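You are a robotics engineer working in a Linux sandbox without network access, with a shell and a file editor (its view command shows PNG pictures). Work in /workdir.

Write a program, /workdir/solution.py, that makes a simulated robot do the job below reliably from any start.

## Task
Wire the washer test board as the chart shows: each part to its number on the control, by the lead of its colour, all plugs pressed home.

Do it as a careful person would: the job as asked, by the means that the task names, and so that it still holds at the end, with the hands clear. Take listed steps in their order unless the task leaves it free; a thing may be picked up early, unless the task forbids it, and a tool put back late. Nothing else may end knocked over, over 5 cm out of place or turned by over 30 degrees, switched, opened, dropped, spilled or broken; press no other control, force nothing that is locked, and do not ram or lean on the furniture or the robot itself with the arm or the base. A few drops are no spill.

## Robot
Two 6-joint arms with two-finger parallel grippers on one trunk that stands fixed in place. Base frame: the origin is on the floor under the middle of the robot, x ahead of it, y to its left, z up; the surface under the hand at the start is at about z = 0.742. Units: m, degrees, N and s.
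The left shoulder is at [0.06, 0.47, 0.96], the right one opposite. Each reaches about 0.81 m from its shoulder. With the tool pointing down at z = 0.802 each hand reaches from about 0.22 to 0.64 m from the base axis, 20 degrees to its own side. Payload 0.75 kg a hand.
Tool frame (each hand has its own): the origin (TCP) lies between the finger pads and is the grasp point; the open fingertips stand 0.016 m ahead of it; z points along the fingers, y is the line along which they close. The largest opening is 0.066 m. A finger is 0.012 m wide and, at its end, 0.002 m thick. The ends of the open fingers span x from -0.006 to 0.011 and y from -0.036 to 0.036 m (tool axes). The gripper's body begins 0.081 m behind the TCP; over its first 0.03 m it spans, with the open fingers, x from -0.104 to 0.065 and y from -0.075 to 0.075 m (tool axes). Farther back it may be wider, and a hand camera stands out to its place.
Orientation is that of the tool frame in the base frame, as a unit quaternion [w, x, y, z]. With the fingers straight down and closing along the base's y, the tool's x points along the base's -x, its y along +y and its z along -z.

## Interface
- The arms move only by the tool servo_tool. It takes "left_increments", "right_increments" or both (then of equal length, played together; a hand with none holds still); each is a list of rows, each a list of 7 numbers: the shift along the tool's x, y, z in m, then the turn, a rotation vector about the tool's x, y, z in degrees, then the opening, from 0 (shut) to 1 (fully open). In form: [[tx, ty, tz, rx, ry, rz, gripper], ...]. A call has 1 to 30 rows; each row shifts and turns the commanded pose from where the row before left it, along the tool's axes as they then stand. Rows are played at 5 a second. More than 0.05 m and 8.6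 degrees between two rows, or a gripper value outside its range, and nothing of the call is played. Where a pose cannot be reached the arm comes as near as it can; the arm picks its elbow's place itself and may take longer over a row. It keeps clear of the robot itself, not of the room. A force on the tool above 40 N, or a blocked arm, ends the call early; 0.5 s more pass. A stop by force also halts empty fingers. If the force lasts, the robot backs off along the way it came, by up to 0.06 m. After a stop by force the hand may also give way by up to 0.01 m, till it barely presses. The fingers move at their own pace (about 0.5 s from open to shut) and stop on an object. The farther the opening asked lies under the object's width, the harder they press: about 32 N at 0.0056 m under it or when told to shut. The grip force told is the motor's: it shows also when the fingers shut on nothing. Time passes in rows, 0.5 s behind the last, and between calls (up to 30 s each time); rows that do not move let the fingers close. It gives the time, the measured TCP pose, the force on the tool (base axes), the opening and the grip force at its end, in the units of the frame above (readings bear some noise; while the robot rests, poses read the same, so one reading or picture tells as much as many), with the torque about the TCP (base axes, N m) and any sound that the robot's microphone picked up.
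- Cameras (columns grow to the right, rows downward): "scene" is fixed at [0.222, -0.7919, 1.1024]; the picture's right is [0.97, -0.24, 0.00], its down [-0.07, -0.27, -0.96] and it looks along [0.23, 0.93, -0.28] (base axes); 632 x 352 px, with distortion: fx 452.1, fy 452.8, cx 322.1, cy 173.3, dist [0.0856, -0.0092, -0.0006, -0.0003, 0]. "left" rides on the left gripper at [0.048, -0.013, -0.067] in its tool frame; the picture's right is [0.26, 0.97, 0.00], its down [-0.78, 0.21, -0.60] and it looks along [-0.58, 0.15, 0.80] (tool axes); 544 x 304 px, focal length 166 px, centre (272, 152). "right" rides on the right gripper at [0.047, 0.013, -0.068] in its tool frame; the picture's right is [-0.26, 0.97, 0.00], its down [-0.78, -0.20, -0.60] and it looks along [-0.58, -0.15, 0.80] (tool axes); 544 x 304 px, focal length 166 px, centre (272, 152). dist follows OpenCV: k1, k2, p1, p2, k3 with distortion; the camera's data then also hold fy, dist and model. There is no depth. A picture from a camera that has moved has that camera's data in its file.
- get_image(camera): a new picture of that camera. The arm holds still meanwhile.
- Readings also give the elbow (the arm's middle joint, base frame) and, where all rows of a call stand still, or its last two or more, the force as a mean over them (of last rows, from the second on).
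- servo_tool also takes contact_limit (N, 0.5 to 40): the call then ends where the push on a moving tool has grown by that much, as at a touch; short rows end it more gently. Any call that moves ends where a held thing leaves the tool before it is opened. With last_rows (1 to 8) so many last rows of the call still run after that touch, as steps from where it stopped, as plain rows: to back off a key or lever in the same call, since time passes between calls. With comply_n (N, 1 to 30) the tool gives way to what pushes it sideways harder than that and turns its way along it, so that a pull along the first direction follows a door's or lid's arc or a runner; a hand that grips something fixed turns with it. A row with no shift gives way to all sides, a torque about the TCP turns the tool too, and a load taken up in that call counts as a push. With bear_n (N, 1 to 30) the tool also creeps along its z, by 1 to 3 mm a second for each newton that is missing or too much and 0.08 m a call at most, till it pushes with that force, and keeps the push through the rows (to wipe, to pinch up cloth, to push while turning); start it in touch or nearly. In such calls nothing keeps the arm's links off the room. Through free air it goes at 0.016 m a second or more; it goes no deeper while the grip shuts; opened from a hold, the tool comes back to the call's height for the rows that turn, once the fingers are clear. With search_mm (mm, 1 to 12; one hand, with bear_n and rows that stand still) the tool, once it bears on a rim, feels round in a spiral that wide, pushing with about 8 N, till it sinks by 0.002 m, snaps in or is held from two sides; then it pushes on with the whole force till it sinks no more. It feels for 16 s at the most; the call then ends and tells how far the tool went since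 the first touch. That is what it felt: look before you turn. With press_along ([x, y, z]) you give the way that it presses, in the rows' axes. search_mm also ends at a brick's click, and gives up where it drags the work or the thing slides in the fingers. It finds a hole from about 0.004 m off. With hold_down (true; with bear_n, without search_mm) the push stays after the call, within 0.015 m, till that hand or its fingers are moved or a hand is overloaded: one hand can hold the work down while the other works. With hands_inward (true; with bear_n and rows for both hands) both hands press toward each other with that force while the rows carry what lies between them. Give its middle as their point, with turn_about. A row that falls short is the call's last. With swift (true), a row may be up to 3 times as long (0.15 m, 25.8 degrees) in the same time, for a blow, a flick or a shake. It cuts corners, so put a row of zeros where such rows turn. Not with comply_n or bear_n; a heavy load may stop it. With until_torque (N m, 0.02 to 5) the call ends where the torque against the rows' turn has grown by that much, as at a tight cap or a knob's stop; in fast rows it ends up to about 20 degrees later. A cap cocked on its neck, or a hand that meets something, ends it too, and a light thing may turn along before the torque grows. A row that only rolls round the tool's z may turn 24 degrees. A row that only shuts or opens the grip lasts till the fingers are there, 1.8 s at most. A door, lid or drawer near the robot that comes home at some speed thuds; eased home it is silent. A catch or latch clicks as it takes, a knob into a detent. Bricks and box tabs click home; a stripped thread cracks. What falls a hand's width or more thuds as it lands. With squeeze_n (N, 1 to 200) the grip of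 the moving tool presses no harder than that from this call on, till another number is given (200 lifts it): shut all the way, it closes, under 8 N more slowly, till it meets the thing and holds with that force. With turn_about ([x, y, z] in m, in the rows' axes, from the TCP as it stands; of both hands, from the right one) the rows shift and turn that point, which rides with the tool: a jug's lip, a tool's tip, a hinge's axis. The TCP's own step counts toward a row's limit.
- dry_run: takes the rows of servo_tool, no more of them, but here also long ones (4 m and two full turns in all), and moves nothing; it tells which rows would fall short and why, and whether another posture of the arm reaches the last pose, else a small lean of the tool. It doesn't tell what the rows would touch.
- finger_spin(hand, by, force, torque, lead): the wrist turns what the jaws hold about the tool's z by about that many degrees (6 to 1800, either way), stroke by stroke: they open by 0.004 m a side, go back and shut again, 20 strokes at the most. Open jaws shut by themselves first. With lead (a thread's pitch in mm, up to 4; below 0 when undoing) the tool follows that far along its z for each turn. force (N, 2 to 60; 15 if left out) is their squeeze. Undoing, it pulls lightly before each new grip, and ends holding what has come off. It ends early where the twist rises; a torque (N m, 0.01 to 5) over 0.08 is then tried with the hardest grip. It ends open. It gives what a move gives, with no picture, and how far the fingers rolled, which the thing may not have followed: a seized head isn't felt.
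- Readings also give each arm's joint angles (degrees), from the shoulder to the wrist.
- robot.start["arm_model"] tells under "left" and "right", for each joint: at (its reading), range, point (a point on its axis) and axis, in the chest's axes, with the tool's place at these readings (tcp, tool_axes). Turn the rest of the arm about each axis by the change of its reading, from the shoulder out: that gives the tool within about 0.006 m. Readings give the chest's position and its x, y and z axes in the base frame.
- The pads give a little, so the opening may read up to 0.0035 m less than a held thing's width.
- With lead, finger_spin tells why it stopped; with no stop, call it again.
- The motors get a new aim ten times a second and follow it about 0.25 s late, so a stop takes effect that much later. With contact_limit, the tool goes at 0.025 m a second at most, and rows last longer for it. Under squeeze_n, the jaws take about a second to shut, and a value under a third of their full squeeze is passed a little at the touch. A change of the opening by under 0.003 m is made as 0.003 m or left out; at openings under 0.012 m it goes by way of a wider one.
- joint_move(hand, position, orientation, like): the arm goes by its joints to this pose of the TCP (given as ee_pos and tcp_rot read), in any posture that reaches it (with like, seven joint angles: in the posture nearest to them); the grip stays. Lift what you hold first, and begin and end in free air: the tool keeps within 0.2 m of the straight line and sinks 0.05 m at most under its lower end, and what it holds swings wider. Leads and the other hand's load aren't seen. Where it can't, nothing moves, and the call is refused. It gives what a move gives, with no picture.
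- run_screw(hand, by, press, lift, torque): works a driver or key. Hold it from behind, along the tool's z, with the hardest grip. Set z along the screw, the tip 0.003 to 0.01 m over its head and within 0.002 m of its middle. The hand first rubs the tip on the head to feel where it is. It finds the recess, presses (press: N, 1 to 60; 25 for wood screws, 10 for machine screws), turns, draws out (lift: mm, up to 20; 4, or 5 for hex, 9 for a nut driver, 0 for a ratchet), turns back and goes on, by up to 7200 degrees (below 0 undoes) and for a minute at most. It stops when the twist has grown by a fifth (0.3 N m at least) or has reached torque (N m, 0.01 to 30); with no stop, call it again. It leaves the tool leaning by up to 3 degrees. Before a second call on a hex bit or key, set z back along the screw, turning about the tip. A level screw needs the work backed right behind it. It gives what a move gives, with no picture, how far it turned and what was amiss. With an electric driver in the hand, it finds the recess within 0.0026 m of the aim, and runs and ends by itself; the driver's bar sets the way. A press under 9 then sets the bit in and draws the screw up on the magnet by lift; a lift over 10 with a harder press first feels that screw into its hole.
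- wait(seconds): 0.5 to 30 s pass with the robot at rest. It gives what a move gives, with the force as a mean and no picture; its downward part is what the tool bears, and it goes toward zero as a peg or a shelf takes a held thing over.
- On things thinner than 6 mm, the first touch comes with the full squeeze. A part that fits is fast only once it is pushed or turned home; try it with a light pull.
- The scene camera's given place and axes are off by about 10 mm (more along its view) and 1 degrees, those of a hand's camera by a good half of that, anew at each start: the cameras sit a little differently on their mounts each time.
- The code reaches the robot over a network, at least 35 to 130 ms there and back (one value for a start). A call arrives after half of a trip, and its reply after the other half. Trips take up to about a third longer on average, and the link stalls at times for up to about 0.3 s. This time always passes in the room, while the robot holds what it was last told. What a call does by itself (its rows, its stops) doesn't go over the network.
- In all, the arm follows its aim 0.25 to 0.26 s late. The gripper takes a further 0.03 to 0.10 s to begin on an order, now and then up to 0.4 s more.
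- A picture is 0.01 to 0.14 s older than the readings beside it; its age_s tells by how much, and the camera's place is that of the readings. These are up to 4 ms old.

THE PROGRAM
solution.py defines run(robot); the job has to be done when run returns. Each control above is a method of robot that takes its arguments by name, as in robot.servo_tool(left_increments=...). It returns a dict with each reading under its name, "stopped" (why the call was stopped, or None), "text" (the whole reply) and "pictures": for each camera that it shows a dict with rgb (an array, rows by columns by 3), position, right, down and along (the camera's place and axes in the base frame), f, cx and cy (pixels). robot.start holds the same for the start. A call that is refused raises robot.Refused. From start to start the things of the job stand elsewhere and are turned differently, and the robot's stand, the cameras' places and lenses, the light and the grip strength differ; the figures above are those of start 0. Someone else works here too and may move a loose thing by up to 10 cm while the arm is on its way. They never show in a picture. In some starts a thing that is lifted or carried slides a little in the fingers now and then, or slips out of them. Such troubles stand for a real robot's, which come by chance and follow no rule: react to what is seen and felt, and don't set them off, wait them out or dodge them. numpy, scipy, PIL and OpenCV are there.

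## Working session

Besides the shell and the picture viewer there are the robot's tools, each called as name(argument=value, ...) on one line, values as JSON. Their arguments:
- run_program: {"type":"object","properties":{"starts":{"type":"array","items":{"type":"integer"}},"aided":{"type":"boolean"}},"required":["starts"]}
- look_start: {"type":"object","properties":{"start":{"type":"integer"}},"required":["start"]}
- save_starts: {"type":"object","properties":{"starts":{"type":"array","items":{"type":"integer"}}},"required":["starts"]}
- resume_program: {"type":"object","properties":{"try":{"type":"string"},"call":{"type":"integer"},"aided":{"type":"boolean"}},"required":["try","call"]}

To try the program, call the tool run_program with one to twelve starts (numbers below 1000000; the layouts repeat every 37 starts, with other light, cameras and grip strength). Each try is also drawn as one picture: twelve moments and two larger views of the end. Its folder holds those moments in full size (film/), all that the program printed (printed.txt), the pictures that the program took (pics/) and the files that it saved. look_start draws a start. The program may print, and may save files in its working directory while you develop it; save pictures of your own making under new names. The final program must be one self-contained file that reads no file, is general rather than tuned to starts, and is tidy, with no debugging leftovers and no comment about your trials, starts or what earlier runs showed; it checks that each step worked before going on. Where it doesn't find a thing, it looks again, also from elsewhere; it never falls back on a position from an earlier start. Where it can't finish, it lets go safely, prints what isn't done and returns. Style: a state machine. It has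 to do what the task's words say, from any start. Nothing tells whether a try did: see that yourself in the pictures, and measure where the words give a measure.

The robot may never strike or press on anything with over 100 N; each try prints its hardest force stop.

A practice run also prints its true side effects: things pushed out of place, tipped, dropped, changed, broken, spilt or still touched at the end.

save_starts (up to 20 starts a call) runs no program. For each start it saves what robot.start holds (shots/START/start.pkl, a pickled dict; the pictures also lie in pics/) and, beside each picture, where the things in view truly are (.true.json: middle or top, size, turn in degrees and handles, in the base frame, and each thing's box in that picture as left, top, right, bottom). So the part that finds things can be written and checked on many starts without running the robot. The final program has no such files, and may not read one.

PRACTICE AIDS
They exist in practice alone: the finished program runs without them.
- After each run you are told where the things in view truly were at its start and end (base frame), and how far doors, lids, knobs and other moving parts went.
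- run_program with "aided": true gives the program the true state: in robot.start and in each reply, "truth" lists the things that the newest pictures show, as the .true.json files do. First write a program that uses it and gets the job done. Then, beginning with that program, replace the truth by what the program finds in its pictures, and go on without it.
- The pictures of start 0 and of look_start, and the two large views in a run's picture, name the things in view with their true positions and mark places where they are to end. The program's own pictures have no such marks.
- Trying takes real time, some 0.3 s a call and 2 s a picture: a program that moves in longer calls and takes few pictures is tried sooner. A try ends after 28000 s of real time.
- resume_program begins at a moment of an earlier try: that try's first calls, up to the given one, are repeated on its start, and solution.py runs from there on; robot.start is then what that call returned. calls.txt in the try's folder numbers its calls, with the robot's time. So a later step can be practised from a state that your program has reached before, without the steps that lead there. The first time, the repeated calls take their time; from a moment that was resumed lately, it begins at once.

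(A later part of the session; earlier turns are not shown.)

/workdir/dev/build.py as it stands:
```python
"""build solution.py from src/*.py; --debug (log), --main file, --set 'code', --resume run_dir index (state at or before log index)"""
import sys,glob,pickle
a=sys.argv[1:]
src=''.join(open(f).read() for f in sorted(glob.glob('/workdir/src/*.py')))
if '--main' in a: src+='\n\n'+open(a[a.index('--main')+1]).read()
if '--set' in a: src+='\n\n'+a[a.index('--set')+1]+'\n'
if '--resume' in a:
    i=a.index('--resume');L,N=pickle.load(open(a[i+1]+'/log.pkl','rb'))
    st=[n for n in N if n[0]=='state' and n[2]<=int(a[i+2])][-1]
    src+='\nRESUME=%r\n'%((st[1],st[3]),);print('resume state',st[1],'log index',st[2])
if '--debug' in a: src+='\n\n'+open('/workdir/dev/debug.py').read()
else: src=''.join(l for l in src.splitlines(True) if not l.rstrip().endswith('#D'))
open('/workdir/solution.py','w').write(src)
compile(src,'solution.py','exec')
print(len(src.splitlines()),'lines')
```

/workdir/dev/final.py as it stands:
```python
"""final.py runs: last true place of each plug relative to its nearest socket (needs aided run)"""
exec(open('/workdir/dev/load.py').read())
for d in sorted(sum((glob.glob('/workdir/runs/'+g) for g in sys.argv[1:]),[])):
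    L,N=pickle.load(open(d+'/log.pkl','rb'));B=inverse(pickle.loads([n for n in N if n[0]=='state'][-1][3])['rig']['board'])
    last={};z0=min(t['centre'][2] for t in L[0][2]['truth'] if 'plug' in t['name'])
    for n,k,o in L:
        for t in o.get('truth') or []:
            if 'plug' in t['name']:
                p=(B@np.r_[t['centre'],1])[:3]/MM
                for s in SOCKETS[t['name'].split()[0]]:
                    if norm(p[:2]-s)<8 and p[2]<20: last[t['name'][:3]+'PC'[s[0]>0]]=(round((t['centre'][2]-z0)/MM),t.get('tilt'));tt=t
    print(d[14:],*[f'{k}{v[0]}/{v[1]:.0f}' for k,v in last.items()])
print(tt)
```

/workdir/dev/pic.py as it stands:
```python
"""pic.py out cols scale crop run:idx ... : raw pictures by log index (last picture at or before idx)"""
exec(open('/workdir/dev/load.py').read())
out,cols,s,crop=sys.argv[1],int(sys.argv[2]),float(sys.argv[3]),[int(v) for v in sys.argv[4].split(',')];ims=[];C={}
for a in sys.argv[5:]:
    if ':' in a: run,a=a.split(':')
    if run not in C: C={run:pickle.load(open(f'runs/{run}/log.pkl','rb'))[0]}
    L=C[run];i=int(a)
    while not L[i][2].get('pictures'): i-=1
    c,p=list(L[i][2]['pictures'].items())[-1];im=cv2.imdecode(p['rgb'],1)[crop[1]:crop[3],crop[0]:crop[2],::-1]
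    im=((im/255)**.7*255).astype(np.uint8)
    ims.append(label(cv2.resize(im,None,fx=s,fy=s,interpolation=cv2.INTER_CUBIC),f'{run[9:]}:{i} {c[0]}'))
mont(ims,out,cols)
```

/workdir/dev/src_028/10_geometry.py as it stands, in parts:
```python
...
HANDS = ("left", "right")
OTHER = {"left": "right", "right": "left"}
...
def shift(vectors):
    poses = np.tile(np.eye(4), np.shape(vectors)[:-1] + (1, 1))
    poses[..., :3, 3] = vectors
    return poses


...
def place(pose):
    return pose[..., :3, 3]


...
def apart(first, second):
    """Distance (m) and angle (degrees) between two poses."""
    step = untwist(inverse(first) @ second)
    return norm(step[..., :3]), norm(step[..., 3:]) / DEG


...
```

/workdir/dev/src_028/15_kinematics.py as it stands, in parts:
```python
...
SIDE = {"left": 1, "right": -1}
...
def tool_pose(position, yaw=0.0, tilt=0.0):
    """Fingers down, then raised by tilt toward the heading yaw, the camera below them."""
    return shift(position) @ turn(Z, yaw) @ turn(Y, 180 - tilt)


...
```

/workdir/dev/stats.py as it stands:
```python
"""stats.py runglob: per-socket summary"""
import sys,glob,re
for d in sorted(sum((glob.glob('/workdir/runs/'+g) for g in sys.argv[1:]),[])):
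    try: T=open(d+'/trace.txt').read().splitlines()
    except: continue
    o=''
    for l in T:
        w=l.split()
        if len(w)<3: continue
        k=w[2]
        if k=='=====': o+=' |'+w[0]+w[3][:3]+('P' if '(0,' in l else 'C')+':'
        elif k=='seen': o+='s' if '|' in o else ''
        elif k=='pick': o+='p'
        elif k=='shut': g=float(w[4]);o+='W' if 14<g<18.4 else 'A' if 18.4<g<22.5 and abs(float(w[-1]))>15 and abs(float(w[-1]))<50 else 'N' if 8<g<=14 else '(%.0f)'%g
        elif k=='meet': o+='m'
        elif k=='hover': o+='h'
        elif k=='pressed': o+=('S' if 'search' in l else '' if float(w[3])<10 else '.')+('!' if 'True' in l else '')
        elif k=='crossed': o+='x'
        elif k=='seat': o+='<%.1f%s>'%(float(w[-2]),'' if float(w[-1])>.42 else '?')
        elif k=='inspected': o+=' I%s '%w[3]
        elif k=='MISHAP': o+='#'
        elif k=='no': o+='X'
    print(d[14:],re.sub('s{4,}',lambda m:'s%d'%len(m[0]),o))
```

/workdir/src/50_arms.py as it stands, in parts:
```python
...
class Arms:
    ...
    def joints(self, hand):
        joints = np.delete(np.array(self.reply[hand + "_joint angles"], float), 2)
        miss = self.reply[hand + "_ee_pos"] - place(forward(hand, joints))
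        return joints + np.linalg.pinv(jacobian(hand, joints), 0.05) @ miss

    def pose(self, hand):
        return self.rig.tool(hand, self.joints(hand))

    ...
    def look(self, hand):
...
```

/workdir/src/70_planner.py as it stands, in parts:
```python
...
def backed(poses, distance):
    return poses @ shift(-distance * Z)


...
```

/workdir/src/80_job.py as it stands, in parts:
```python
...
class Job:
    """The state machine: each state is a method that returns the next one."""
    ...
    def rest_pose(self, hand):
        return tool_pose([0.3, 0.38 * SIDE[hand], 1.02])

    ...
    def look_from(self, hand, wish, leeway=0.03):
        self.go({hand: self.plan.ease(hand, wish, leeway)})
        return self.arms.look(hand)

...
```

run_program(starts=[96,75,101,80,109,107,94,91], aided=true)

```text
start 96: the program ran to its end; ended at 1429 s after 956 calls; force stops 0; side effects: none; picture: runs/033_start96/film.png
truly, at the start (base frame, m): yellow lead middle [0.487, 0.471, 0.747]; yellow plug middle [0.526, 0.373, 0.749], turned -147.0 degrees; yellow plug middle [0.567, 0.4, 0.749], turned -142.0 degrees; red lead middle [0.416, -0.291, 0.745]; red plug middle [0.43, -0.187, 0.749], turned -21.0 degrees; red plug middle [0.475, -0.204, 0.749], turned -21.0 degrees; blue lead middle [0.261, 0.421, 0.745]; blue plug middle [0.314, 0.329, 0.749], turned -137.0 degrees; blue plug middle [0.349, 0.361, 0.749], turned -137.0 degrees; green lead middle [0.638, -0.241, 0.745]; green plug middle [0.626, -0.136, 0.749], turned -7.0 degrees; green plug middle [0.674, -0.142, 0.749], turned -7.0 degrees; black lead middle [0.459, 0.484, 0.747]; black plug middle [0.417, 0.386, 0.749], turned 168.0 degrees; black plug middle [0.458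, 0.379, 0.749], turned 165.0 degrees
truly, at the end (base frame, m): yellow lead middle [0.478, 0.17, 0.879]; yellow plug middle [0.567, 0.169, 0.801], turned -83.0 degrees; yellow plug middle [0.423, 0.243, 0.801], turned 97.0 degrees; red lead middle [0.505, 0.19, 0.817]; red plug middle [0.561, 0.221, 0.8], turned 96.0 degrees; red plug middle [0.432, 0.173, 0.8], turned -83.0 degrees; blue lead middle [0.531, 0.117, 0.814]; blue plug middle [0.58, 0.065, 0.8], turned -83.0 degrees; blue plug middle [0.441, 0.101, 0.8], turned 95.0 degrees; green lead middle [0.591, -0.043, 0.786]; green plug middle [0.586, 0.014, 0.8], turned 96.0 degrees; green plug middle [0.684, -0.128, 0.753], turned 46.0 degrees; black lead middle [0.511, 0.031, 0.806]; black plug middle [0.574, 0.117, 0.8], turned 97.0 degrees; black plug middle [0.458, -0.042, 0.8], turned -84.0 degrees
Not done: the green lead is not plugged into the level switch.
real 1948 s, cpu 151 s, pics 300

start 75: the program ran to its end; ended at 1203 s after 710 calls; force stops 0; side effects: none; picture: runs/033_start75/film.png
truly, at the start (base frame, m): yellow lead middle [0.626, 0.43, 0.748]; yellow plug middle [0.578, 0.335, 0.751], turned 166.0 degrees; yellow plug middle [0.625, 0.324, 0.751], turned 166.0 degrees; red lead middle [0.43, -0.321, 0.748]; red plug middle [0.426, -0.216, 0.751], turned -11.0 degrees; red plug middle [0.473, -0.225, 0.751], turned -11.0 degrees; blue lead middle [0.4, 0.426, 0.748]; blue plug middle [0.356, 0.33, 0.751], turned 169.0 degrees; blue plug middle [0.403, 0.32, 0.751], turned 169.0 degrees; green lead middle [0.56, -0.347, 0.748]; green plug middle [0.549, -0.241, 0.751], turned -7.0 degrees; green plug middle [0.597, -0.248, 0.751], turned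 -7.0 degrees; black lead middle [0.487, 0.439, 0.748]; black plug middle [0.471, 0.334, 0.751], turned -176.0 degrees; black plug middle [0.519, 0.338, 0.751], turned -176.0 degrees
truly, at the end (base frame, m): yellow lead middle [0.554, 0.169, 0.834]; yellow plug middle [0.451, 0.186, 0.802], turned 95.0 degrees; yellow plug middle [0.593, 0.108, 0.803], turned 96.0 degrees; red lead middle [0.526, 0.136, 0.824]; red plug middle [0.588, 0.16, 0.802], turned 96.0 degrees; red plug middle [0.458, 0.114, 0.803], turned -84.0 degrees; blue lead middle [0.537, 0.064, 0.81]; blue plug middle [0.465, 0.043, 0.802], turned 96.0 degrees; blue plug middle [0.604, 0.004, 0.803], turned -83.0 degrees; green lead middle [0.562, -0.062, 0.808]; green plug middle [0.472, -0.029, 0.802], turned 95.0 degrees; green plug middle [0.609, -0.047, 0.803], turned 96.0 degrees; black lead middle [0.528, -0.005, 0.825]; black plug middle [0.599, 0.056, 0.803], turned -84.0 degrees; black plug middle [0.48, -0.101, 0.803], turned -84.0 degrees
real 1744 s, cpu 90 s, pics 193

start 101: the program ran to its end; ended at 1423 s after 938 calls; force stops 0; side effects: none; picture: runs/033_start101/film.png
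truly, at the start (base frame, m): yellow lead middle [0.66, 0.229, 0.743]; yellow plug middle [0.609, 0.136, 0.746], turned 164.0 degrees; yellow plug middle [0.655, 0.123, 0.746], turned 164.0 degrees; red lead middle [0.285, -0.392, 0.743]; red plug middle [0.291, -0.286, 0.746], turned -16.0 degrees; red plug middle [0.337, -0.3, 0.746], turned -16.0 degrees; blue lead middle [0.39, 0.264, 0.743]; blue plug middle [0.367, 0.16, 0.746], turned -179.0 degrees; blue plug middle [0.415, 0.161, 0.746], turned -179.0 degrees; green lead middle [0.417, -0.422, 0.743]; green plug middle [0.426, -0.317, 0.746], turned -18.0 degrees; green plug middle [0.472, -0.331, 0.746], turned -18.0 degrees; black lead middle [0.545, 0.256, 0.743]; black plug middle [0.488, 0.166, 0.746], turned 160.0 degrees; black plug middle [0.533, 0.15, 0.746], turned 160.0 degrees; folded yellow t-shirt middle [0.599, 0.809, 0.771], turned -95.0 degrees
truly, at the end (base frame, m): yellow lead middle [0.519, 0.008, 0.817]; yellow plug middle [0.457, 0.059, 0.798], turned 85.0 degrees; yellow plug middle [0.58, -0.047, 0.798], turned 84.0 degrees; red lead middle [0.512, -0.033, 0.801]; red plug middle [0.448, -0.013, 0.798], turned -96.0 degrees; red plug middle [0.617, -0.005, 0.773], turned 174.0 degrees; blue lead middle [0.526, -0.129, 0.824]; blue plug middle [0.568, -0.151, 0.798], turned -96.0 degrees; blue plug middle [0.441, -0.084, 0.798], turned -97.0 degrees; green lead middle [0.524, -0.135, 0.821]; green plug middle [0.562, -0.203, 0.798], turned -97.0 degrees; green plug middle [0.433, -0.156, 0.798], turned 85.0 degrees; black lead middle [0.508, -0.16, 0.823]; black plug middle [0.425, -0.228, 0.798], turned -97.0 degrees; black plug middle [0.574, -0.1, 0.798], turned -95.0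 degrees
In insert: the plug has slipped out
Not done: the red lead is not plugged into control 1.
real 2041 s, cpu 141 s, pics 311

start 80: the program ran to its end; ended at 1434 s after 935 calls; force stops 16, the hardest at 48 N; side effects: none; picture: runs/033_start80/film.png
truly, at the start (base frame, m): yellow lead middle [0.657, 0.336, 0.745]; yellow plug middle [0.623, 0.236, 0.748], turned 174.0 degrees; yellow plug middle [0.671, 0.231, 0.748], turned 174.0 degrees; red lead middle [0.314, -0.378, 0.745]; red plug middle [0.334, -0.274, 0.748], turned -24.0 degrees; red plug middle [0.377, -0.293, 0.748], turned -24.0 degrees; blue lead middle [0.514, 0.386, 0.745]; blue plug middle [0.464, 0.292, 0.748], turned 165.0 degrees; blue plug middle [0.511, 0.28, 0.748], turned 165.0 degrees; green lead middle [0.539, -0.375, 0.745]; green plug middle [0.566, -0.272, 0.748], turned -28.0 degrees; green plug middle [0.608, -0.295, 0.748], turned -28.0 degrees; black lead middle [0.493, 0.31, 0.75]; black plug middle [0.477, 0.208, 0.748], turned -177.0 degrees; black plug middle [0.525, 0.21, 0.748], turned -177.0 degrees
truly, at the end (base frame, m): yellow lead middle [0.556, 0.109, 0.838]; yellow plug middle [0.458, 0.119, 0.8], turned 85.0 degrees; yellow plug middle [0.586, 0.017, 0.8], turned -94.0 degrees; red lead middle [0.483, 0.059, 0.873]; red plug middle [0.589, 0.07, 0.8], turned 86.0 degrees; red plug middle [0.453, 0.047, 0.8], turned 86.0 degrees; blue lead middle [0.496, -0.115, 0.843]; blue plug middle [0.448, -0.026, 0.8], turned -94.0 degrees; blue plug middle [0.578, -0.086, 0.8], turned -94.0 degrees; green lead middle [0.534, -0.129, 0.813]; green plug middle [0.442, -0.097, 0.801], turned 86.0 degrees; green plug middle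 [0.573, -0.137, 0.801], turned 86.0 degrees; black lead middle [0.628, -0.114, 0.831]; black plug middle [0.554, -0.179, 0.765], turned -86.0 degrees; black plug middle [0.583, -0.034, 0.8], turned -94.0 degrees
In recover: stopped in row 4 (right hand): the force on the tool passed its limit at 40 N (the readings are from after the stop); the commanded pose is now the measured one
In recover: stopped in row 6 (right hand): the force on the tool passed its limit at 40 N (the readings are from after the stop); the commanded pose is now the measured one
In recover: stopped in row 7 (right hand): the force on the tool passed its limit at 40 N (the readings are from after the stop); the commanded pose is now the measured one
In recover: stopped in row 4 (right hand): the force on the tool passed its limit at 48 N (the readings are from after the stop); the commanded pose is now the measured one
In recover: stopped in row 4 (right hand): the force on the tool passed its limit at 41 N (the readings are from after the stop); the commanded pose is now the measured one
In pick: stopped in row 2 (right hand): the force on the tool passed its limit at 44 N (the readings are from after the stop); the commanded pose is now the measured one
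In find: stopped in row 7 (left hand): the force on the tool passed its limit at 48 N (the readings are from after the stop); the commanded pose is now the measured one
In recover: stopped in row 4 (left hand): the force on the tool passed its limit at 40 N (the readings are from after the stop); the commanded pose is now the measured one
In recover: stopped in row 4 (left hand): the force on the tool passed its limit at 40 N (the readings are from after the stop); the commanded pose is now the measured one
In recover: stopped in row 4 (left hand): the force on the tool passed its limit at 46 N (the readings are from after the stop); the commanded pose is now the measured one
In recover: stopped in row 5 (left hand): the force on the tool passed its limit at 42 N (the readings are from after the stop); the commanded pose is now the measured one
In recover: stopped in row 5 (left hand): the force on the tool passed its limit at 47 N (the readings are from after the stop); the commanded pose is now the measured one
In recover: stopped in row 6 (left hand): the force on the tool passed its limit at 48 N (the readings are from after the stop); the commanded pose is now the measured one
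In pick: stopped in row 2 (right hand): the force on the tool passed its limit at 48 N (the readings are from after the stop); the commanded pose is now the measured one
Not done: the black lead is not plugged into the drain pump.
real 2189 s, cpu 130 s, pics 273

start 109: the program ran to its end; ended at 1861 s after 1183 calls; force stops 4, the hardest at 55 N; side effects: none; picture: runs/033_start109/film.png
truly, at the start (base frame, m): yellow lead middle [0.618, 0.386, 0.737]; yellow plug middle [0.572, 0.29, 0.74], turned 168.0 degrees; yellow plug middle [0.619, 0.28, 0.74], turned 168.0 degrees; red lead middle [0.442, -0.328, 0.737]; red plug middle [0.416, -0.226, 0.74], turned 1.0 degrees; red plug middle [0.464, -0.225, 0.74], turned 1.0 degrees; blue lead middle [0.412, 0.378, 0.738]; blue plug middle [0.354, 0.296, 0.74], turned 159.0 degrees; blue plug middle [0.37, 0.281, 0.74], turned 146.0 degrees; green lead middle [0.557, -0.35, 0.737]; green plug middle [0.546, -0.245, 0.74], turned -7.0 degrees; green plug middle [0.594, -0.251, 0.74], turned -7.0 degrees; black lead middle [0.463, 0.363, 0.738]; black plug middle [0.439, 0.259, 0.74], turned 180.0 degrees; black plug middle [0.484, 0.259, 0.74], turned -180.0 degrees
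truly, at the end (base frame, m): yellow lead middle [0.541, 0.128, 0.818]; yellow plug middle [0.441, 0.145, 0.791], turned 92.0 degrees; yellow plug middle [0.577, 0.058, 0.792], turned 93.0 degrees; red lead middle [0.517, 0.077, 0.811]; red plug middle [0.576, 0.11, 0.791], turned 92.0 degrees; red plug middle [0.443, 0.073, 0.792], turned -89.0 degrees; blue lead middle [0.509, -0.049, 0.8]; blue plug middle [0.581, -0.047, 0.792], turned 91.0 degrees; blue plug middle [0.446, 0.001, 0.792], turned -88.0 degrees; green lead middle [0.55, -0.095, 0.812]; green plug middle [0.447, -0.07, 0.792], turned 92.0 degrees; green plug middle [0.583, -0.098, 0.792], turned -88.0 degrees; black lead middle [0.497, -0.072, 0.811]; black plug middle [0.579, 0.007, 0.793], turned -89.0 degrees
In pick: stopped in row 1 (left hand): the force on the tool passed its limit at 45 N (the readings are from after the stop); the commanded pose is now the measured one
In pick: stopped in row 1 (left hand): the force on the tool passed its limit at 55 N (the readings are from after the stop); the commanded pose is now the measured one
In pick: stopped in row 1 (left hand): the force on the tool passed its limit at 48 N (the readings are from after the stop); the commanded pose is now the measured one
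In hand_over: the other hand got no hold of the plug
real 3520 s, cpu 172 s, pics 336

start 107: the program ran to its end; ended at 1233 s after 780 calls; force stops 0; side effects: none; picture: runs/033_start107/film.png
truly, at the start (base frame, m): yellow lead middle [0.57, 0.459, 0.748]; yellow plug middle [0.542, 0.356, 0.751], turned 178.0 degrees; yellow plug middle [0.59, 0.355, 0.751], turned 178.0 degrees; red lead middle [0.374, -0.3, 0.748]; red plug middle [0.389, -0.196, 0.751], turned -21.0 degrees; red plug middle [0.434, -0.213, 0.751], turned -21.0 degrees; blue lead middle [0.279, 0.365, 0.748]; blue plug middle [0.289, 0.26, 0.751], turned -162.0 degrees; blue plug middle [0.334, 0.275, 0.751], turned -162.0 degrees; green lead middle [0.592, -0.32, 0.748]; green plug middle [0.556, -0.221, 0.751], turned 7.0 degrees; green plug middle [0.603, -0.215, 0.751], turned 7.0 degrees; black lead middle [0.471, 0.451, 0.748]; black plug middle [0.437, 0.351, 0.751], turned 174.0 degrees; black plug middle [0.485, 0.346, 0.751], turned 174.0 degrees
truly, at the end (base frame, m): yellow lead middle [0.514, 0.206, 0.841]; yellow plug middle [0.416, 0.201, 0.803], turned 95.0 degrees; yellow plug middle [0.558, 0.122, 0.803], turned -84.0 degrees; red lead middle [0.494, 0.11, 0.825]; red plug middle [0.423, 0.129, 0.803], turned -83.0 degrees; red plug middle [0.553, 0.174, 0.803], turned -84.0 degrees; blue lead middle [0.512, 0.089, 0.82]; blue plug middle [0.568, 0.019, 0.803], turned -85.0 degrees; blue plug middle [0.429, 0.058, 0.803], turned -83.0 degrees; green lead middle [0.528, -0.048, 0.81]; green plug middle [0.436, -0.014, 0.803], turned 95.0 degrees; green plug middle [0.573, -0.034, 0.803], turned 95.0 degrees; black lead middle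 [0.521, -0.017, 0.836]; black plug middle [0.563, 0.07, 0.803], turned 94.0 degrees; black plug middle [0.443, -0.086, 0.803], turned -84.0 degrees
In hand_over: the other hand got no hold of the plug
In pick: stopped in row 4 (right hand): the held thing left the tool; the commanded pose is now the measured one
real 1921 s, cpu 97 s, pics 202

start 94: the program ran to its end; ended at 1077 s after 644 calls; force stops 0; side effects: none; picture: runs/033_start94/film.png
truly, at the start (base frame, m): yellow lead middle [0.507, 0.317, 0.75]; yellow plug middle [0.507, 0.211, 0.753], turned -167.0 degrees; yellow plug middle [0.553, 0.222, 0.753], turned -167.0 degrees; red lead middle [0.273, -0.378, 0.75]; red plug middle [0.279, -0.272, 0.753], turned -16.0 degrees; red plug middle [0.325, -0.286, 0.753], turned -16.0 degrees; blue lead middle [0.273, 0.336, 0.75]; blue plug middle [0.304, 0.235, 0.753], turned -150.0 degrees; blue plug middle [0.346, 0.259, 0.753], turned -150.0 degrees; green lead middle [0.6, -0.381, 0.75]; green plug middle [0.519, -0.313, 0.753], turned 37.0 degrees; green plug middle [0.558, -0.284, 0.753], turned 37.0 degrees; black lead middle [0.399, 0.323, 0.75]; black plug middle [0.401, 0.217, 0.753], turned -166.0 degrees; black plug middle [0.448, 0.229, 0.753], turned -166.0 degrees; wiring chart middle [0.7, -0.068, 0.88], turned -91.0 degrees
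truly, at the end (base frame, m): yellow lead middle [0.494, 0.107, 0.831]; yellow plug middle [0.532, 0.029, 0.805], turned -88.0 degrees; yellow plug middle [0.395, 0.117, 0.805], turned 92.0 degrees; red lead middle [0.458, 0.041, 0.813]; red plug middle [0.531, 0.082, 0.805], turned -87.0 degrees; blue lead middle [0.507, -0.028, 0.827]; blue plug middle [0.4, -0.027, 0.805], turned 93.0 degrees; blue plug middle [0.536, -0.074, 0.805], turned -89.0 degrees; green lead middle [0.493, -0.135, 0.812]; green plug middle [0.402, -0.099, 0.805], turned 92.0 degrees; green plug middle [0.537, -0.126, 0.805], turned 92.0 degrees; black lead middle [0.475, -0.097, 0.832]; black plug middle [0.405, -0.171, 0.805], turned -89.0 degrees; black plug middle [0.534, -0.023, 0.805], turned -89.0 degrees
real 1591 s, cpu 91 s, pics 179

start 91: the program ran to its end; ended at 1958 s after 1293 calls; force stops 6, the hardest at 50 N; side effects: none; picture: runs/033_start91/film.png
truly, at the start (base frame, m): yellow lead middle [0.609, 0.254, 0.742]; yellow plug middle [0.604, 0.148, 0.745], turned -169.0 degrees; yellow plug middle [0.651, 0.157, 0.745], turned -169.0 degrees; red lead middle [0.4, -0.405, 0.743]; red plug middle [0.341, -0.315, 0.745], turned 19.0 degrees; red plug middle [0.388, -0.302, 0.745], turned 22.0 degrees; blue lead middle [0.386, 0.299, 0.742]; blue plug middle [0.347, 0.2, 0.745], turned 172.0 degrees; blue plug middle [0.395, 0.194, 0.745], turned 172.0 degrees; green lead middle [0.443, -0.446, 0.743]; green plug middle [0.471, -0.344, 0.746], turned -27.0 degrees; green plug middle [0.509, -0.365, 0.745], turned -26.0 degrees; black lead middle [0.524, 0.252, 0.742]; black plug middle [0.49, 0.152, 0.745], turned 174.0 degrees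; black plug middle [0.537, 0.147, 0.745], turned 174.0 degrees; wiring chart middle [0.754, -0.182, 0.872], turned -116.0 degrees
truly, at the end (base frame, m): yellow lead middle [0.5, 0.009, 0.823]; yellow plug middle [0.443, 0.075, 0.797], turned 83.0 degrees; yellow plug middle [0.564, -0.033, 0.798], turned 83.0 degrees; red lead middle [0.496, -0.036, 0.785]; red plug middle [0.434, 0.004, 0.797], turned 82.0 degrees; red plug middle [0.442, -0.158, 0.798], turned -65.0 degrees; blue lead middle [0.509, -0.115, 0.813]; blue plug middle [0.553, -0.135, 0.797], turned -97.0 degrees; blue plug middle [0.426, -0.068, 0.797], turned -97.0 degrees; green lead middle [0.483, -0.167, 0.818]; green plug middle [0.547, -0.187, 0.797], turned -97.0 degrees; green plug middle [0.417, -0.14, 0.797], turned 83.0 degrees; black lead middle [0.477, -0.143, 0.813]; black plug middle [0.409, -0.212, 0.797], turned -97.0 degrees; black plug middle [0.558, -0.084, 0.797], turned -97.0 degrees
In pick: stopped in row 2 (left hand): the force on the tool passed its limit at 40 N (the readings are from after the stop); the commanded pose is now the measured one
In meet: stopped in row 7 (right hand): the held thing left the tool; the commanded pose is now the measured one
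In carry: stopped in row 8 (left hand): the force on the tool passed its limit at 40 N (the readings are from after the stop); the commanded pose is now the measured one
In pick: stopped in row 2 (right hand): the force on the tool passed its limit at 48 N (the readings are from after the stop); the commanded pose is now the measured one
In pick: stopped in row 2 (right hand): the force on the tool passed its limit at 44 N (the readings are from after the stop); the commanded pose is now the measured one
Not done: the red lead is not plugged into control 1.
real 2713 s, cpu 184 s, pics 426
```

```bash
cd /workdir; python3 dev/stats.py '033_*'; python3 dev/final.py '033_*' | head -8
```

```text
033_start101  |50greP:sppWmWWh.!.!<0.0> |102greC:s7p |168greC:sppWmWWh.!.!<-0.4> |226bluC:sppWmWh..!.!<-0.2> |274bluP:sppNmNWh.!.!<0.1> |326blaP:sppWmWh.!.!<0.3> |374blaC:ssppNmNWxhS..!.!<-0.3> |446redP:sppWmWh.!.!<0.1> |496redC:sppNmNAh..# |556redC:<3.0?>A..<1.3?>(0) |574redC:s7 |633yelP:sppWmWWh.!.!<0.4> |686yelC:sppNmWh.!.!<-0.3> |737redC:s7 |797redC:s7 |857redC:s7<0.8><0.9><0.9><0.4><0.8><0.1><-1.2><-1.2><0.1> I9 
033_start107  |47greP:sppWmWWh..!.!<0.5> |110greC:sppNmNWh.!.!<0.1> |167bluC:sppWmAmNAhS.hS.....<-1.1>A.<3.6>A.!.!<0.4> |286bluP:sppNmNmWWh.!.!<-0.1> |360blaP:sppWm#mWhS..!.!<0.3> |469blaC:sppWmWh.!.!<-0.5> |518redP:sppW# |539redP:sppWmWh.!.!<0.3> |589redC:sppNmNWh..!.!<-0.2> |643yelP:sppWmWWh.!.!<0.7> |696yelC:sppWmWWxh..!.!<-0.2><0.7><1.1><1.5><1.7><0.8><-0.8><0.3><0.1><1.2><0.7><-0.1><0.3> I10 
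033_start109  |47greP:sppWmWWh.!.!<-0.0> |102greC:spp(19) |121greC:sppA |136greC:s5pp(18) |203bluC:spp# |220bluC:spp# |236bluC:spp# |252bluP:sppWmWh.!.!<0.4> |302blaP:sppWmWxhSxhSxhSxhSmNWxhSxh.!.!<0.3> |455blaC:sppWmAh.....<0.8> |501redP:sppWmWh.!.!<0.2> |554redC:ssppWmWWxh..!.!<-0.3> |630yelP:sppWmWWh.!.!<0.7> |694yelC:ssppNmWWh..!.!<-0.3> |757greC:s7ppNmWWh.!.!<-0.0> |874bluC:sssppA |905bluC:sppNmN#mWhShSh.....hSmNWh.!.!<-0.5><1.0><0.9><0.5><-0.3><0.1><1.5><1.7><2.2><1.2><1.7><1.2><-0.4><0.1> I9  |1135blaP:<1.8>W.....<-0.2><0.9><1.4><1.1><0.7><-0.5><-0.3><0.5><1.5><1.2><1.4><1.2><-0.2><0.0> I10 
033_start75  |47greP:sppWmWWhS.....<5.0>W.....<2.4>W.!.!<1.5> |129greC:sppWmWWh..!.!<0.1> |195bluC:sppWmAh.!.!<-0.0> |246bluP:sppWmWh.!.!<0.4> |294blaP:sppWmWhS..!.!<0.4> |346blaC:ssppWmWh..!.!<0.0> |411redP:sppWmWxh..!.!<0.1> |459redC:sppWmWWxh..!.!<-0.7> |514yelP:sppWmWWh..!.!<0.2> |573yelC:sppNmNWh..!.!<-0.0><0.7><2.0><1.8><0.4><1.0><-0.4><2.1><-0.3><-1.1><1.2><1.3><1.6><1.9><0.1><0.2> I9  |660greP:<1.7>W.....<0.8><1.0><1.9><1.3><0.3><1.2><0.2><3.5><-0.2><-0.7><1.6><0.8><0.5><0.0><-0.6> I10 
033_start80  |47greP:sppWmWWh.!.!<0.6> |101greC:sppNmWWxhSh..!.!<1.3> |168bluC:sppWmWh..!.!<0.2> |219bluP:sppWmWWhS..!.!<0.3> |282blaP:sppWmWxh.!.!<0.1> |333blaC:ssppNmNAh..!.!<0.4> |393redP:#######<3.6?><3.3?><3.4?><1.4><0.7><1.3><1.0><0.2><-0.1><2.6><2.9><2.3> I4  |435blaP:<4.4?>(0) |444blaP:sspp# |464blaC:<3.0>A...<4.3>A....<0.9> |490redP:sppWmWh...!.!<0.9> |537redC:ssppNmNWh..!.!<0.1> |599yelP:sppWmWWh..!.!<0.5> |658yelC:sppWmWWh.!.!<0.7> |715blaP:#######<3.4?><-2.4?><3.2?><1.9><1.7><0.8><0.9><0.8><1.2><1.5><1.0><0.1><0.6><1.1> I8  |760redP:<2.0?>(0) |769blaP:spp |780blaP:s10pp# |850redP:ssppNmNWh.!.!<0.7><1.0><1.3><1.3><0.9><0.3><0.4><1.3><1.8><1.3><0.2><0.4><1.1> I9 
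033_start91  |47greP:sppWm(24)(22)WWxh.!.!<0.7> |119greC:sppNmWWNWh..!.!<-0.1> |188bluC:spp# |206bluC:spp(20) |223bluC:sppWmWh.!.!<-0.3> |269bluP:sppNmW(21)(21)Wh.!.!<0.9> |335blaP:sppWmWxhSxhS.!.!<0.8> |404blaC:ssppNm(22)WNWh.!.!<-0.1> |487redP:sppWm# |507redP:sppWm(23)(21)W#mNWhS.!.!<0.7> |602redC:s6p |666redC:s6p |730redC:s8p |799yelP:spp(22) |817yelP:sppWmNWhS.....<1.9>W..!.!<0.7> |895yelC:sppNmWhS.....<4.4>A....<1.9>A..!.!<0.1> |975redC:s7p |1040redC:s7pp# |1119redC:s6pp#<0.7><1.8><1.7><1.9><1.6><1.6><1.2><1.7><1.9><2.0><0.9><-0.1><-0.0><-0.1><0.2> I7  |1218greP:<1.4>W.....<1.0> |1234yelP:<0.6><0.5><1.5><2.0><1.9><1.4><0.6><0.9><0.4><-0.0><-0.1><0.2> I8  |1264blaP:<0.9><2.3><0.7><1.9><1.5><0.8><1.0><0.4><-0.0><-0.4><0.0> I9 
033_start94  |47greP:sppWmWWh.!.!<0.4> |102greC:ssppWmWWh..!.!<-0.6> |164bluC:sppWmWxhS.....<1.2>W.!.!<-0.3> |227bluP:sppWmWWh.!.!<0.4> |286blaP:sppWmWh.!.!<0.1> |335blaC:sppNmNWh.!.!<-0.3> |393redP:sppWmWhS.!.!<0.5> |444redC:sppNmWWh.!.!<-0.1> |500yelP:sppWmWWh.!.!<0.7> |557yelC:ssppNmNWh.!.!<-0.4><0.8><0.5><-1.0><0.7><1.3><0.0><0.2><-0.0><-0.9><-0.5><-1.8> I10 
033_start96  |47greP:spp(0) |65greP:sppA |88greP:spp(0) |104greC:spp(0) |125greC:s |131greC:ssppA |158bluP:sppWmWWh..!.!<0.6> |217bluC:sppNmWWh.!.!<0.4> |270blaP:sppWmWh.!.!<0.1> |315blaC:sppNmWxh.!.!<1.9>W.....<-0.0> |372redP:sppWmWh..!.!<0.9> |425redC:sppWmNWxh..!.!<0.3> |478yelP:sppWmWWh.!.!<0.8> |531yelC:sppWmNWh..!.!<0.1> |591greP:s4 |618greP:s5ppA |699greP:s6 |771greC:s5ppWmNAhS.mWAh.!.!<-0.6><1.1><1.3><0.9><0.6><0.4><0.3><0.3><-0.1><0.3><-0.7> I9 
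033_start101 greP52/0 greC52/0 bluC52/0 bluP52/0 blaP52/0 blaC52/2 redP52/1 redC59/18 yelP52/0 yelC52/3
033_start107 greC52/1 bluC58/36 blaP54/2 redC52/0
033_start109 greP52/4 bluP52/2 blaP52/2 blaC53/3 redP52/1 redC51/1 yelP51/0 yelC52/1 greC52/1 bluC52/1
033_start75 greP51/0 greC52/2 bluC52/2 bluP51/1 blaP52/2 blaC52/1 redP52/1 redC51/0 yelP51/0 yelC52/2
033_start80 greP53/3 greC53/2 bluC52/2 bluP52/3 blaP52/4 blaC52/4 redP52/1 redC52/2 yelP52/0 yelC52/2
033_start91 greP52/0 greC52/1 bluC52/1 bluP52/1 blaP52/1 blaC52/1 redP52/2 yelP52/2 yelC53/3
033_start94 greP52/1 greC52/3 bluC52/2 bluP52/1 blaP52/1 blaC52/1 redP52/1 redC52/1 yelP52/0 yelC52/1
033_start96 bluP51/0 bluC51/1 blaP51/0 blaC51/0 redP51/2 redC51/1 yelP52/3 yelC52/2 greC51/0
```

```bash
cd /workdir; cat dev/tr.py; python3 dev/tr.py 033_start80 376 412 | cut -c1-170
```

```text
"""tr.py run a b : trace lines with true plug places (board frame) of the colour in work"""
import sys,pickle,numpy as np
run,a,b='/workdir/runs/'+sys.argv[1],int(sys.argv[2]),int(sys.argv[3])
L,N=pickle.load(open(run+'/log.pkl','rb'));B=np.linalg.inv(pickle.loads([n for n in N if n[0]=='state'][-1][3])['rig']['board'])
for l in open(run+'/trace.txt'):
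    w=l.split();i=int(w[0])
    if w[2] in('=====','seen'): c=w[3]
    if a<=i<=b and w[2] not in('board','survey'):
        t=''
        if w[2]=='seen':
            P={tuple(t['centre']):t for j in (i,i-2) for t in L[j][2].get('truth') or [] if t['name']==c+' plug'}
            t=' TRUE '+' '.join('%s t%d'%((B@np.r_[k,1]*1000)[:3].round().astype(int),t.get('tilt',0)) for k,t in P.items())
        print(l.strip()[:150].replace('; the commanded pose','')+t)
380 t644 held right 0.712 78.4 [6.4 16.9] 32.5 moved 30.4 [-0.1 0.1] -1.6
382 t646 hover [-0.4 -0.3 -2.1 0.1 0.1 0.3] [42 59 44 -13.2 49 24]
383 t647 pressed 2 False [-1.1 0.2 1.1 -0.1 -0.2 0.3] [-1.8 -1.9 4.1]
384 t648 pressed 9 False [-1.5 0.5 1.8 -0.3 -0.1 0.3] [2.2 1.3 10.3]
385 t650 pressed 9 False [-1.3 0.8 2.9 0.1 -0.0 -0.0] [-2.5 -2.8 10.8]
386 t654 pressed 13 False [-0.2 0.1 5.1 0.3 0.3 0.2] [-2.5 -3.5 16.6]
387 t657 pressed 19 True [1.8 -1.1 10.4 0.6 0.7 0.3] [2.2 2.3 20]
388 t659 pressed 18 True [0.8 -0.6 11.3 0.4 0.4 0.1] [0.7 2.2 23]
391 t664 seat (134.7, 0) 0.381 0.765
393 t666 ===== red (0, 72) left
394 t668 STOP stopped in row 5 (right hand): the force on the tool passed its limit at 40 N (the readings are from after the stop)
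394 t668 MISHAP find stopped in row 5 (right hand): the force on the tool passed its limit at 40 N (the readings are from after the stop); the command
396 t670 STOP stopped in row 4 (right hand): the force on the tool passed its limit at 40 N (the readings are from after the stop)
396 t670 MISHAP recover stopped in row 4 (right hand): the force on the tool passed its limit at 40 N (the readings are from after the stop); the comm
398 t673 STOP stopped in row 4 (right hand): the force on the tool passed its limit at 40 N (the readings are from after the stop)
398 t673 MISHAP recover stopped in row 4 (right hand): the force on the tool passed its limit at 40 N (the readings are from after the stop); the comm
400 t676 STOP stopped in row 6 (right hand): the force on the tool passed its limit at 40 N (the readings are from after the stop)
400 t676 MISHAP recover stopped in row 6 (right hand): the force on the tool passed its limit at 40 N (the readings are from after the stop); the comm
403 t680 STOP stopped in row 7 (right hand): the force on the tool passed its limit at 40 N (the readings are from after the stop)
403 t680 MISHAP recover stopped in row 7 (right hand): the force on the tool passed its limit at 40 N (the readings are from after the stop); the comm
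405 t684 STOP stopped in row 4 (right hand): the force on the tool passed its limit at 48 N (the readings are from after the stop)
405 t684 MISHAP recover stopped in row 4 (right hand): the force on the tool passed its limit at 48 N (the readings are from after the stop); the comm
408 t688 STOP stopped in row 4 (right hand): the force on the tool passed its limit at 41 N (the readings are from after the stop)
408 t688 MISHAP recover stopped in row 4 (right hand): the force on the tool passed its limit at 41 N (the readings are from after the stop); the comm
```

```bash
cd /workdir && python3 dev/pic.py view/a.png 2 1.15 0,0,544,304 033_start80:380 033_start80:392 033_start80:404 033_start80:703 033_start80:714 033_start80:727
```

```text
(no output)
```

View /workdir/view/a.png

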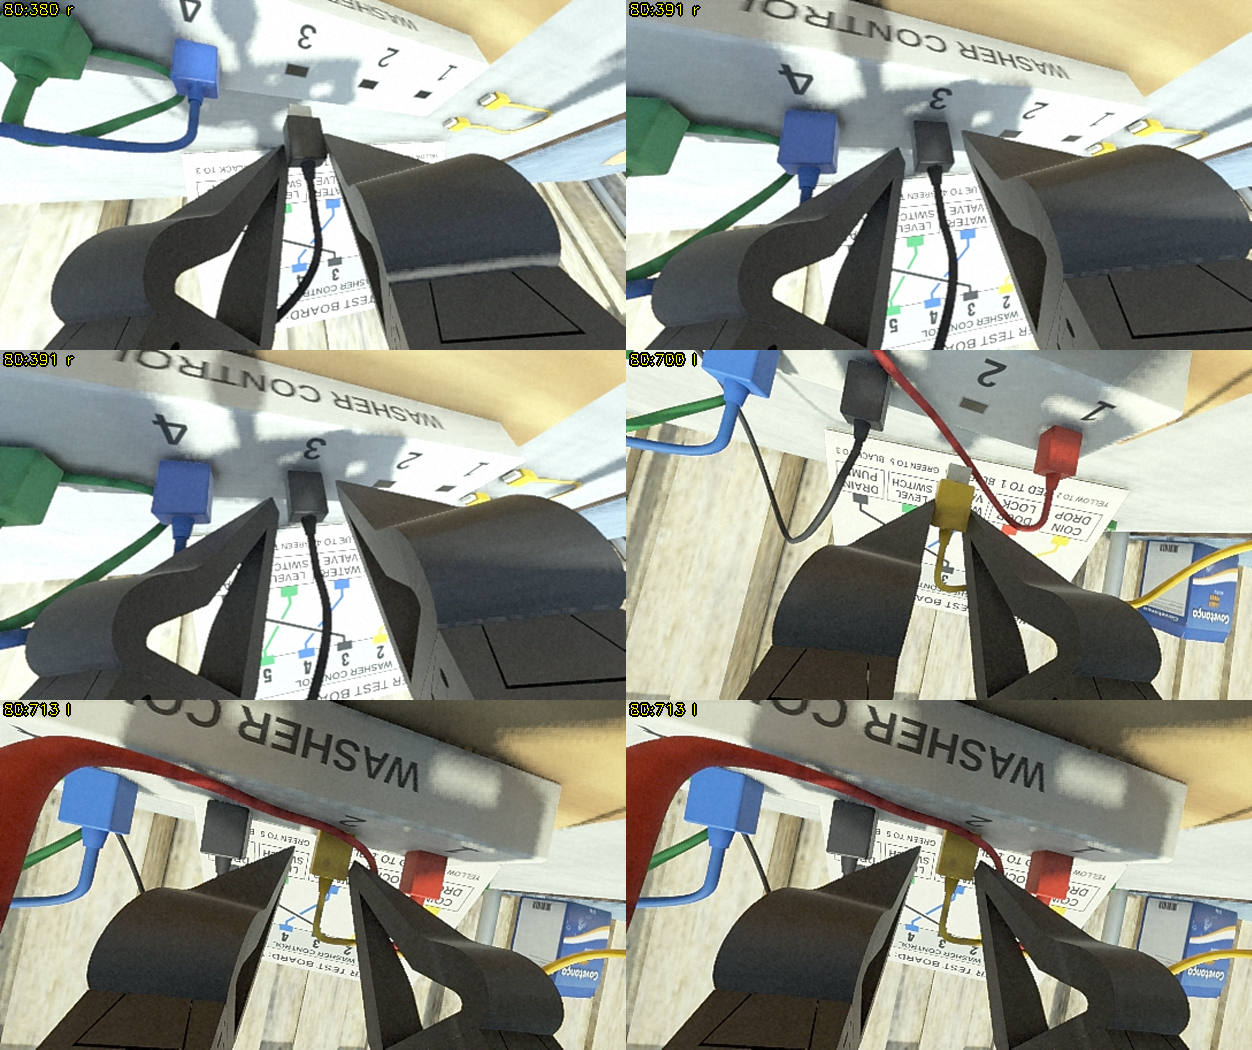

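```bash
cd /workdir && cat > dev/snapmain.py <<'E'
def _snapshot(s):
    a=s.arms
    hand=min(HANDS,key=lambda h:-apart(a.pose(h),s.rest_pose(h))[0]);o=OTHER[hand]
    for h in HANDS: a.aim[h]=a.joints(h)
    a.robot.get_image(camera='scene');a.look(hand)
    p=place(a.pose(hand)@shift(-0.05*Z))
    for yaw in (-90,-45):
        s.look_from(o,backed(tool_pose(p+0.05*Z,yaw*SIDE[o],45),0.17))
Job.find=Job.recover=Job.choose=_snapshot;Job.report=lambda s:None
E
python3 dev/build.py --debug --main dev/snapmain.py --resume runs/033_start80 394
```

```text
resume state recover log index 394
1603 lines
```

resume_program(try="033_start80", call=394, aided=true)

```text
start 80: the program ran to its end; ended at 674 s after 6 calls; force stops 1, the hardest at 40 N; side effects: black lead is still touched; picture: runs/034_start80/film.png
truly, at the start (base frame, m): yellow lead middle [0.657, 0.336, 0.745]; yellow plug middle [0.623, 0.236, 0.748], turned 174.0 degrees; yellow plug middle [0.671, 0.231, 0.748], turned 174.0 degrees; red lead middle [0.314, -0.378, 0.745]; red plug middle [0.334, -0.274, 0.748], turned -24.0 degrees; red plug middle [0.377, -0.293, 0.748], turned -24.0 degrees; blue lead middle [0.514, 0.386, 0.745]; blue plug middle [0.464, 0.292, 0.748], turned 165.0 degrees; blue plug middle [0.511, 0.28, 0.748], turned 165.0 degrees; green lead middle [0.539, -0.375, 0.745]; green plug middle [0.566, -0.272, 0.748], turned -28.0 degrees; green plug middle [0.608, -0.295, 0.748], turned -28.0 degrees; black lead middle [0.493, 0.31, 0.75]; black plug middle [0.477, 0.208, 0.748], turned -177.0 degrees; black plug middle [0.525, 0.21, 0.748], turned -177.0 degrees
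truly, at the end (base frame, m): yellow lead middle [0.657, 0.336, 0.745]; yellow plug middle [0.671, 0.231, 0.748], turned 174.0 degrees; red lead middle [0.314, -0.378, 0.745]; red plug middle [0.334, -0.274, 0.748], turned -24.0 degrees; red plug middle [0.377, -0.293, 0.748], turned -24.0 degrees; blue lead middle [0.503, -0.112, 0.842]; blue plug middle [0.448, -0.025, 0.8], turned -93.0 degrees; blue plug middle [0.578, -0.086, 0.8], turned -94.0 degrees; green lead middle [0.536, -0.127, 0.814]; green plug middle [0.443, -0.096, 0.8], turned 87.0 degrees; green plug middle [0.573, -0.137, 0.801], turned 86.0 degrees; black lead middle [0.518, -0.101, 0.891]; black plug middle [0.438, -0.168, 0.8], turned -94.0 degrees; black plug middle [0.581, -0.035, 0.8], turned -93.0 degrees; wiring chart middle [0.836, 0.064, 0.875], turned -84.0 degrees
real 13 s, cpu 0 s, pics 4
```

```bash
cd /workdir && python3 dev/pic.py view/a.png 2 1.2 0,0,544,304 034_start80:1 2 4 6
```

```text
(no output)
```

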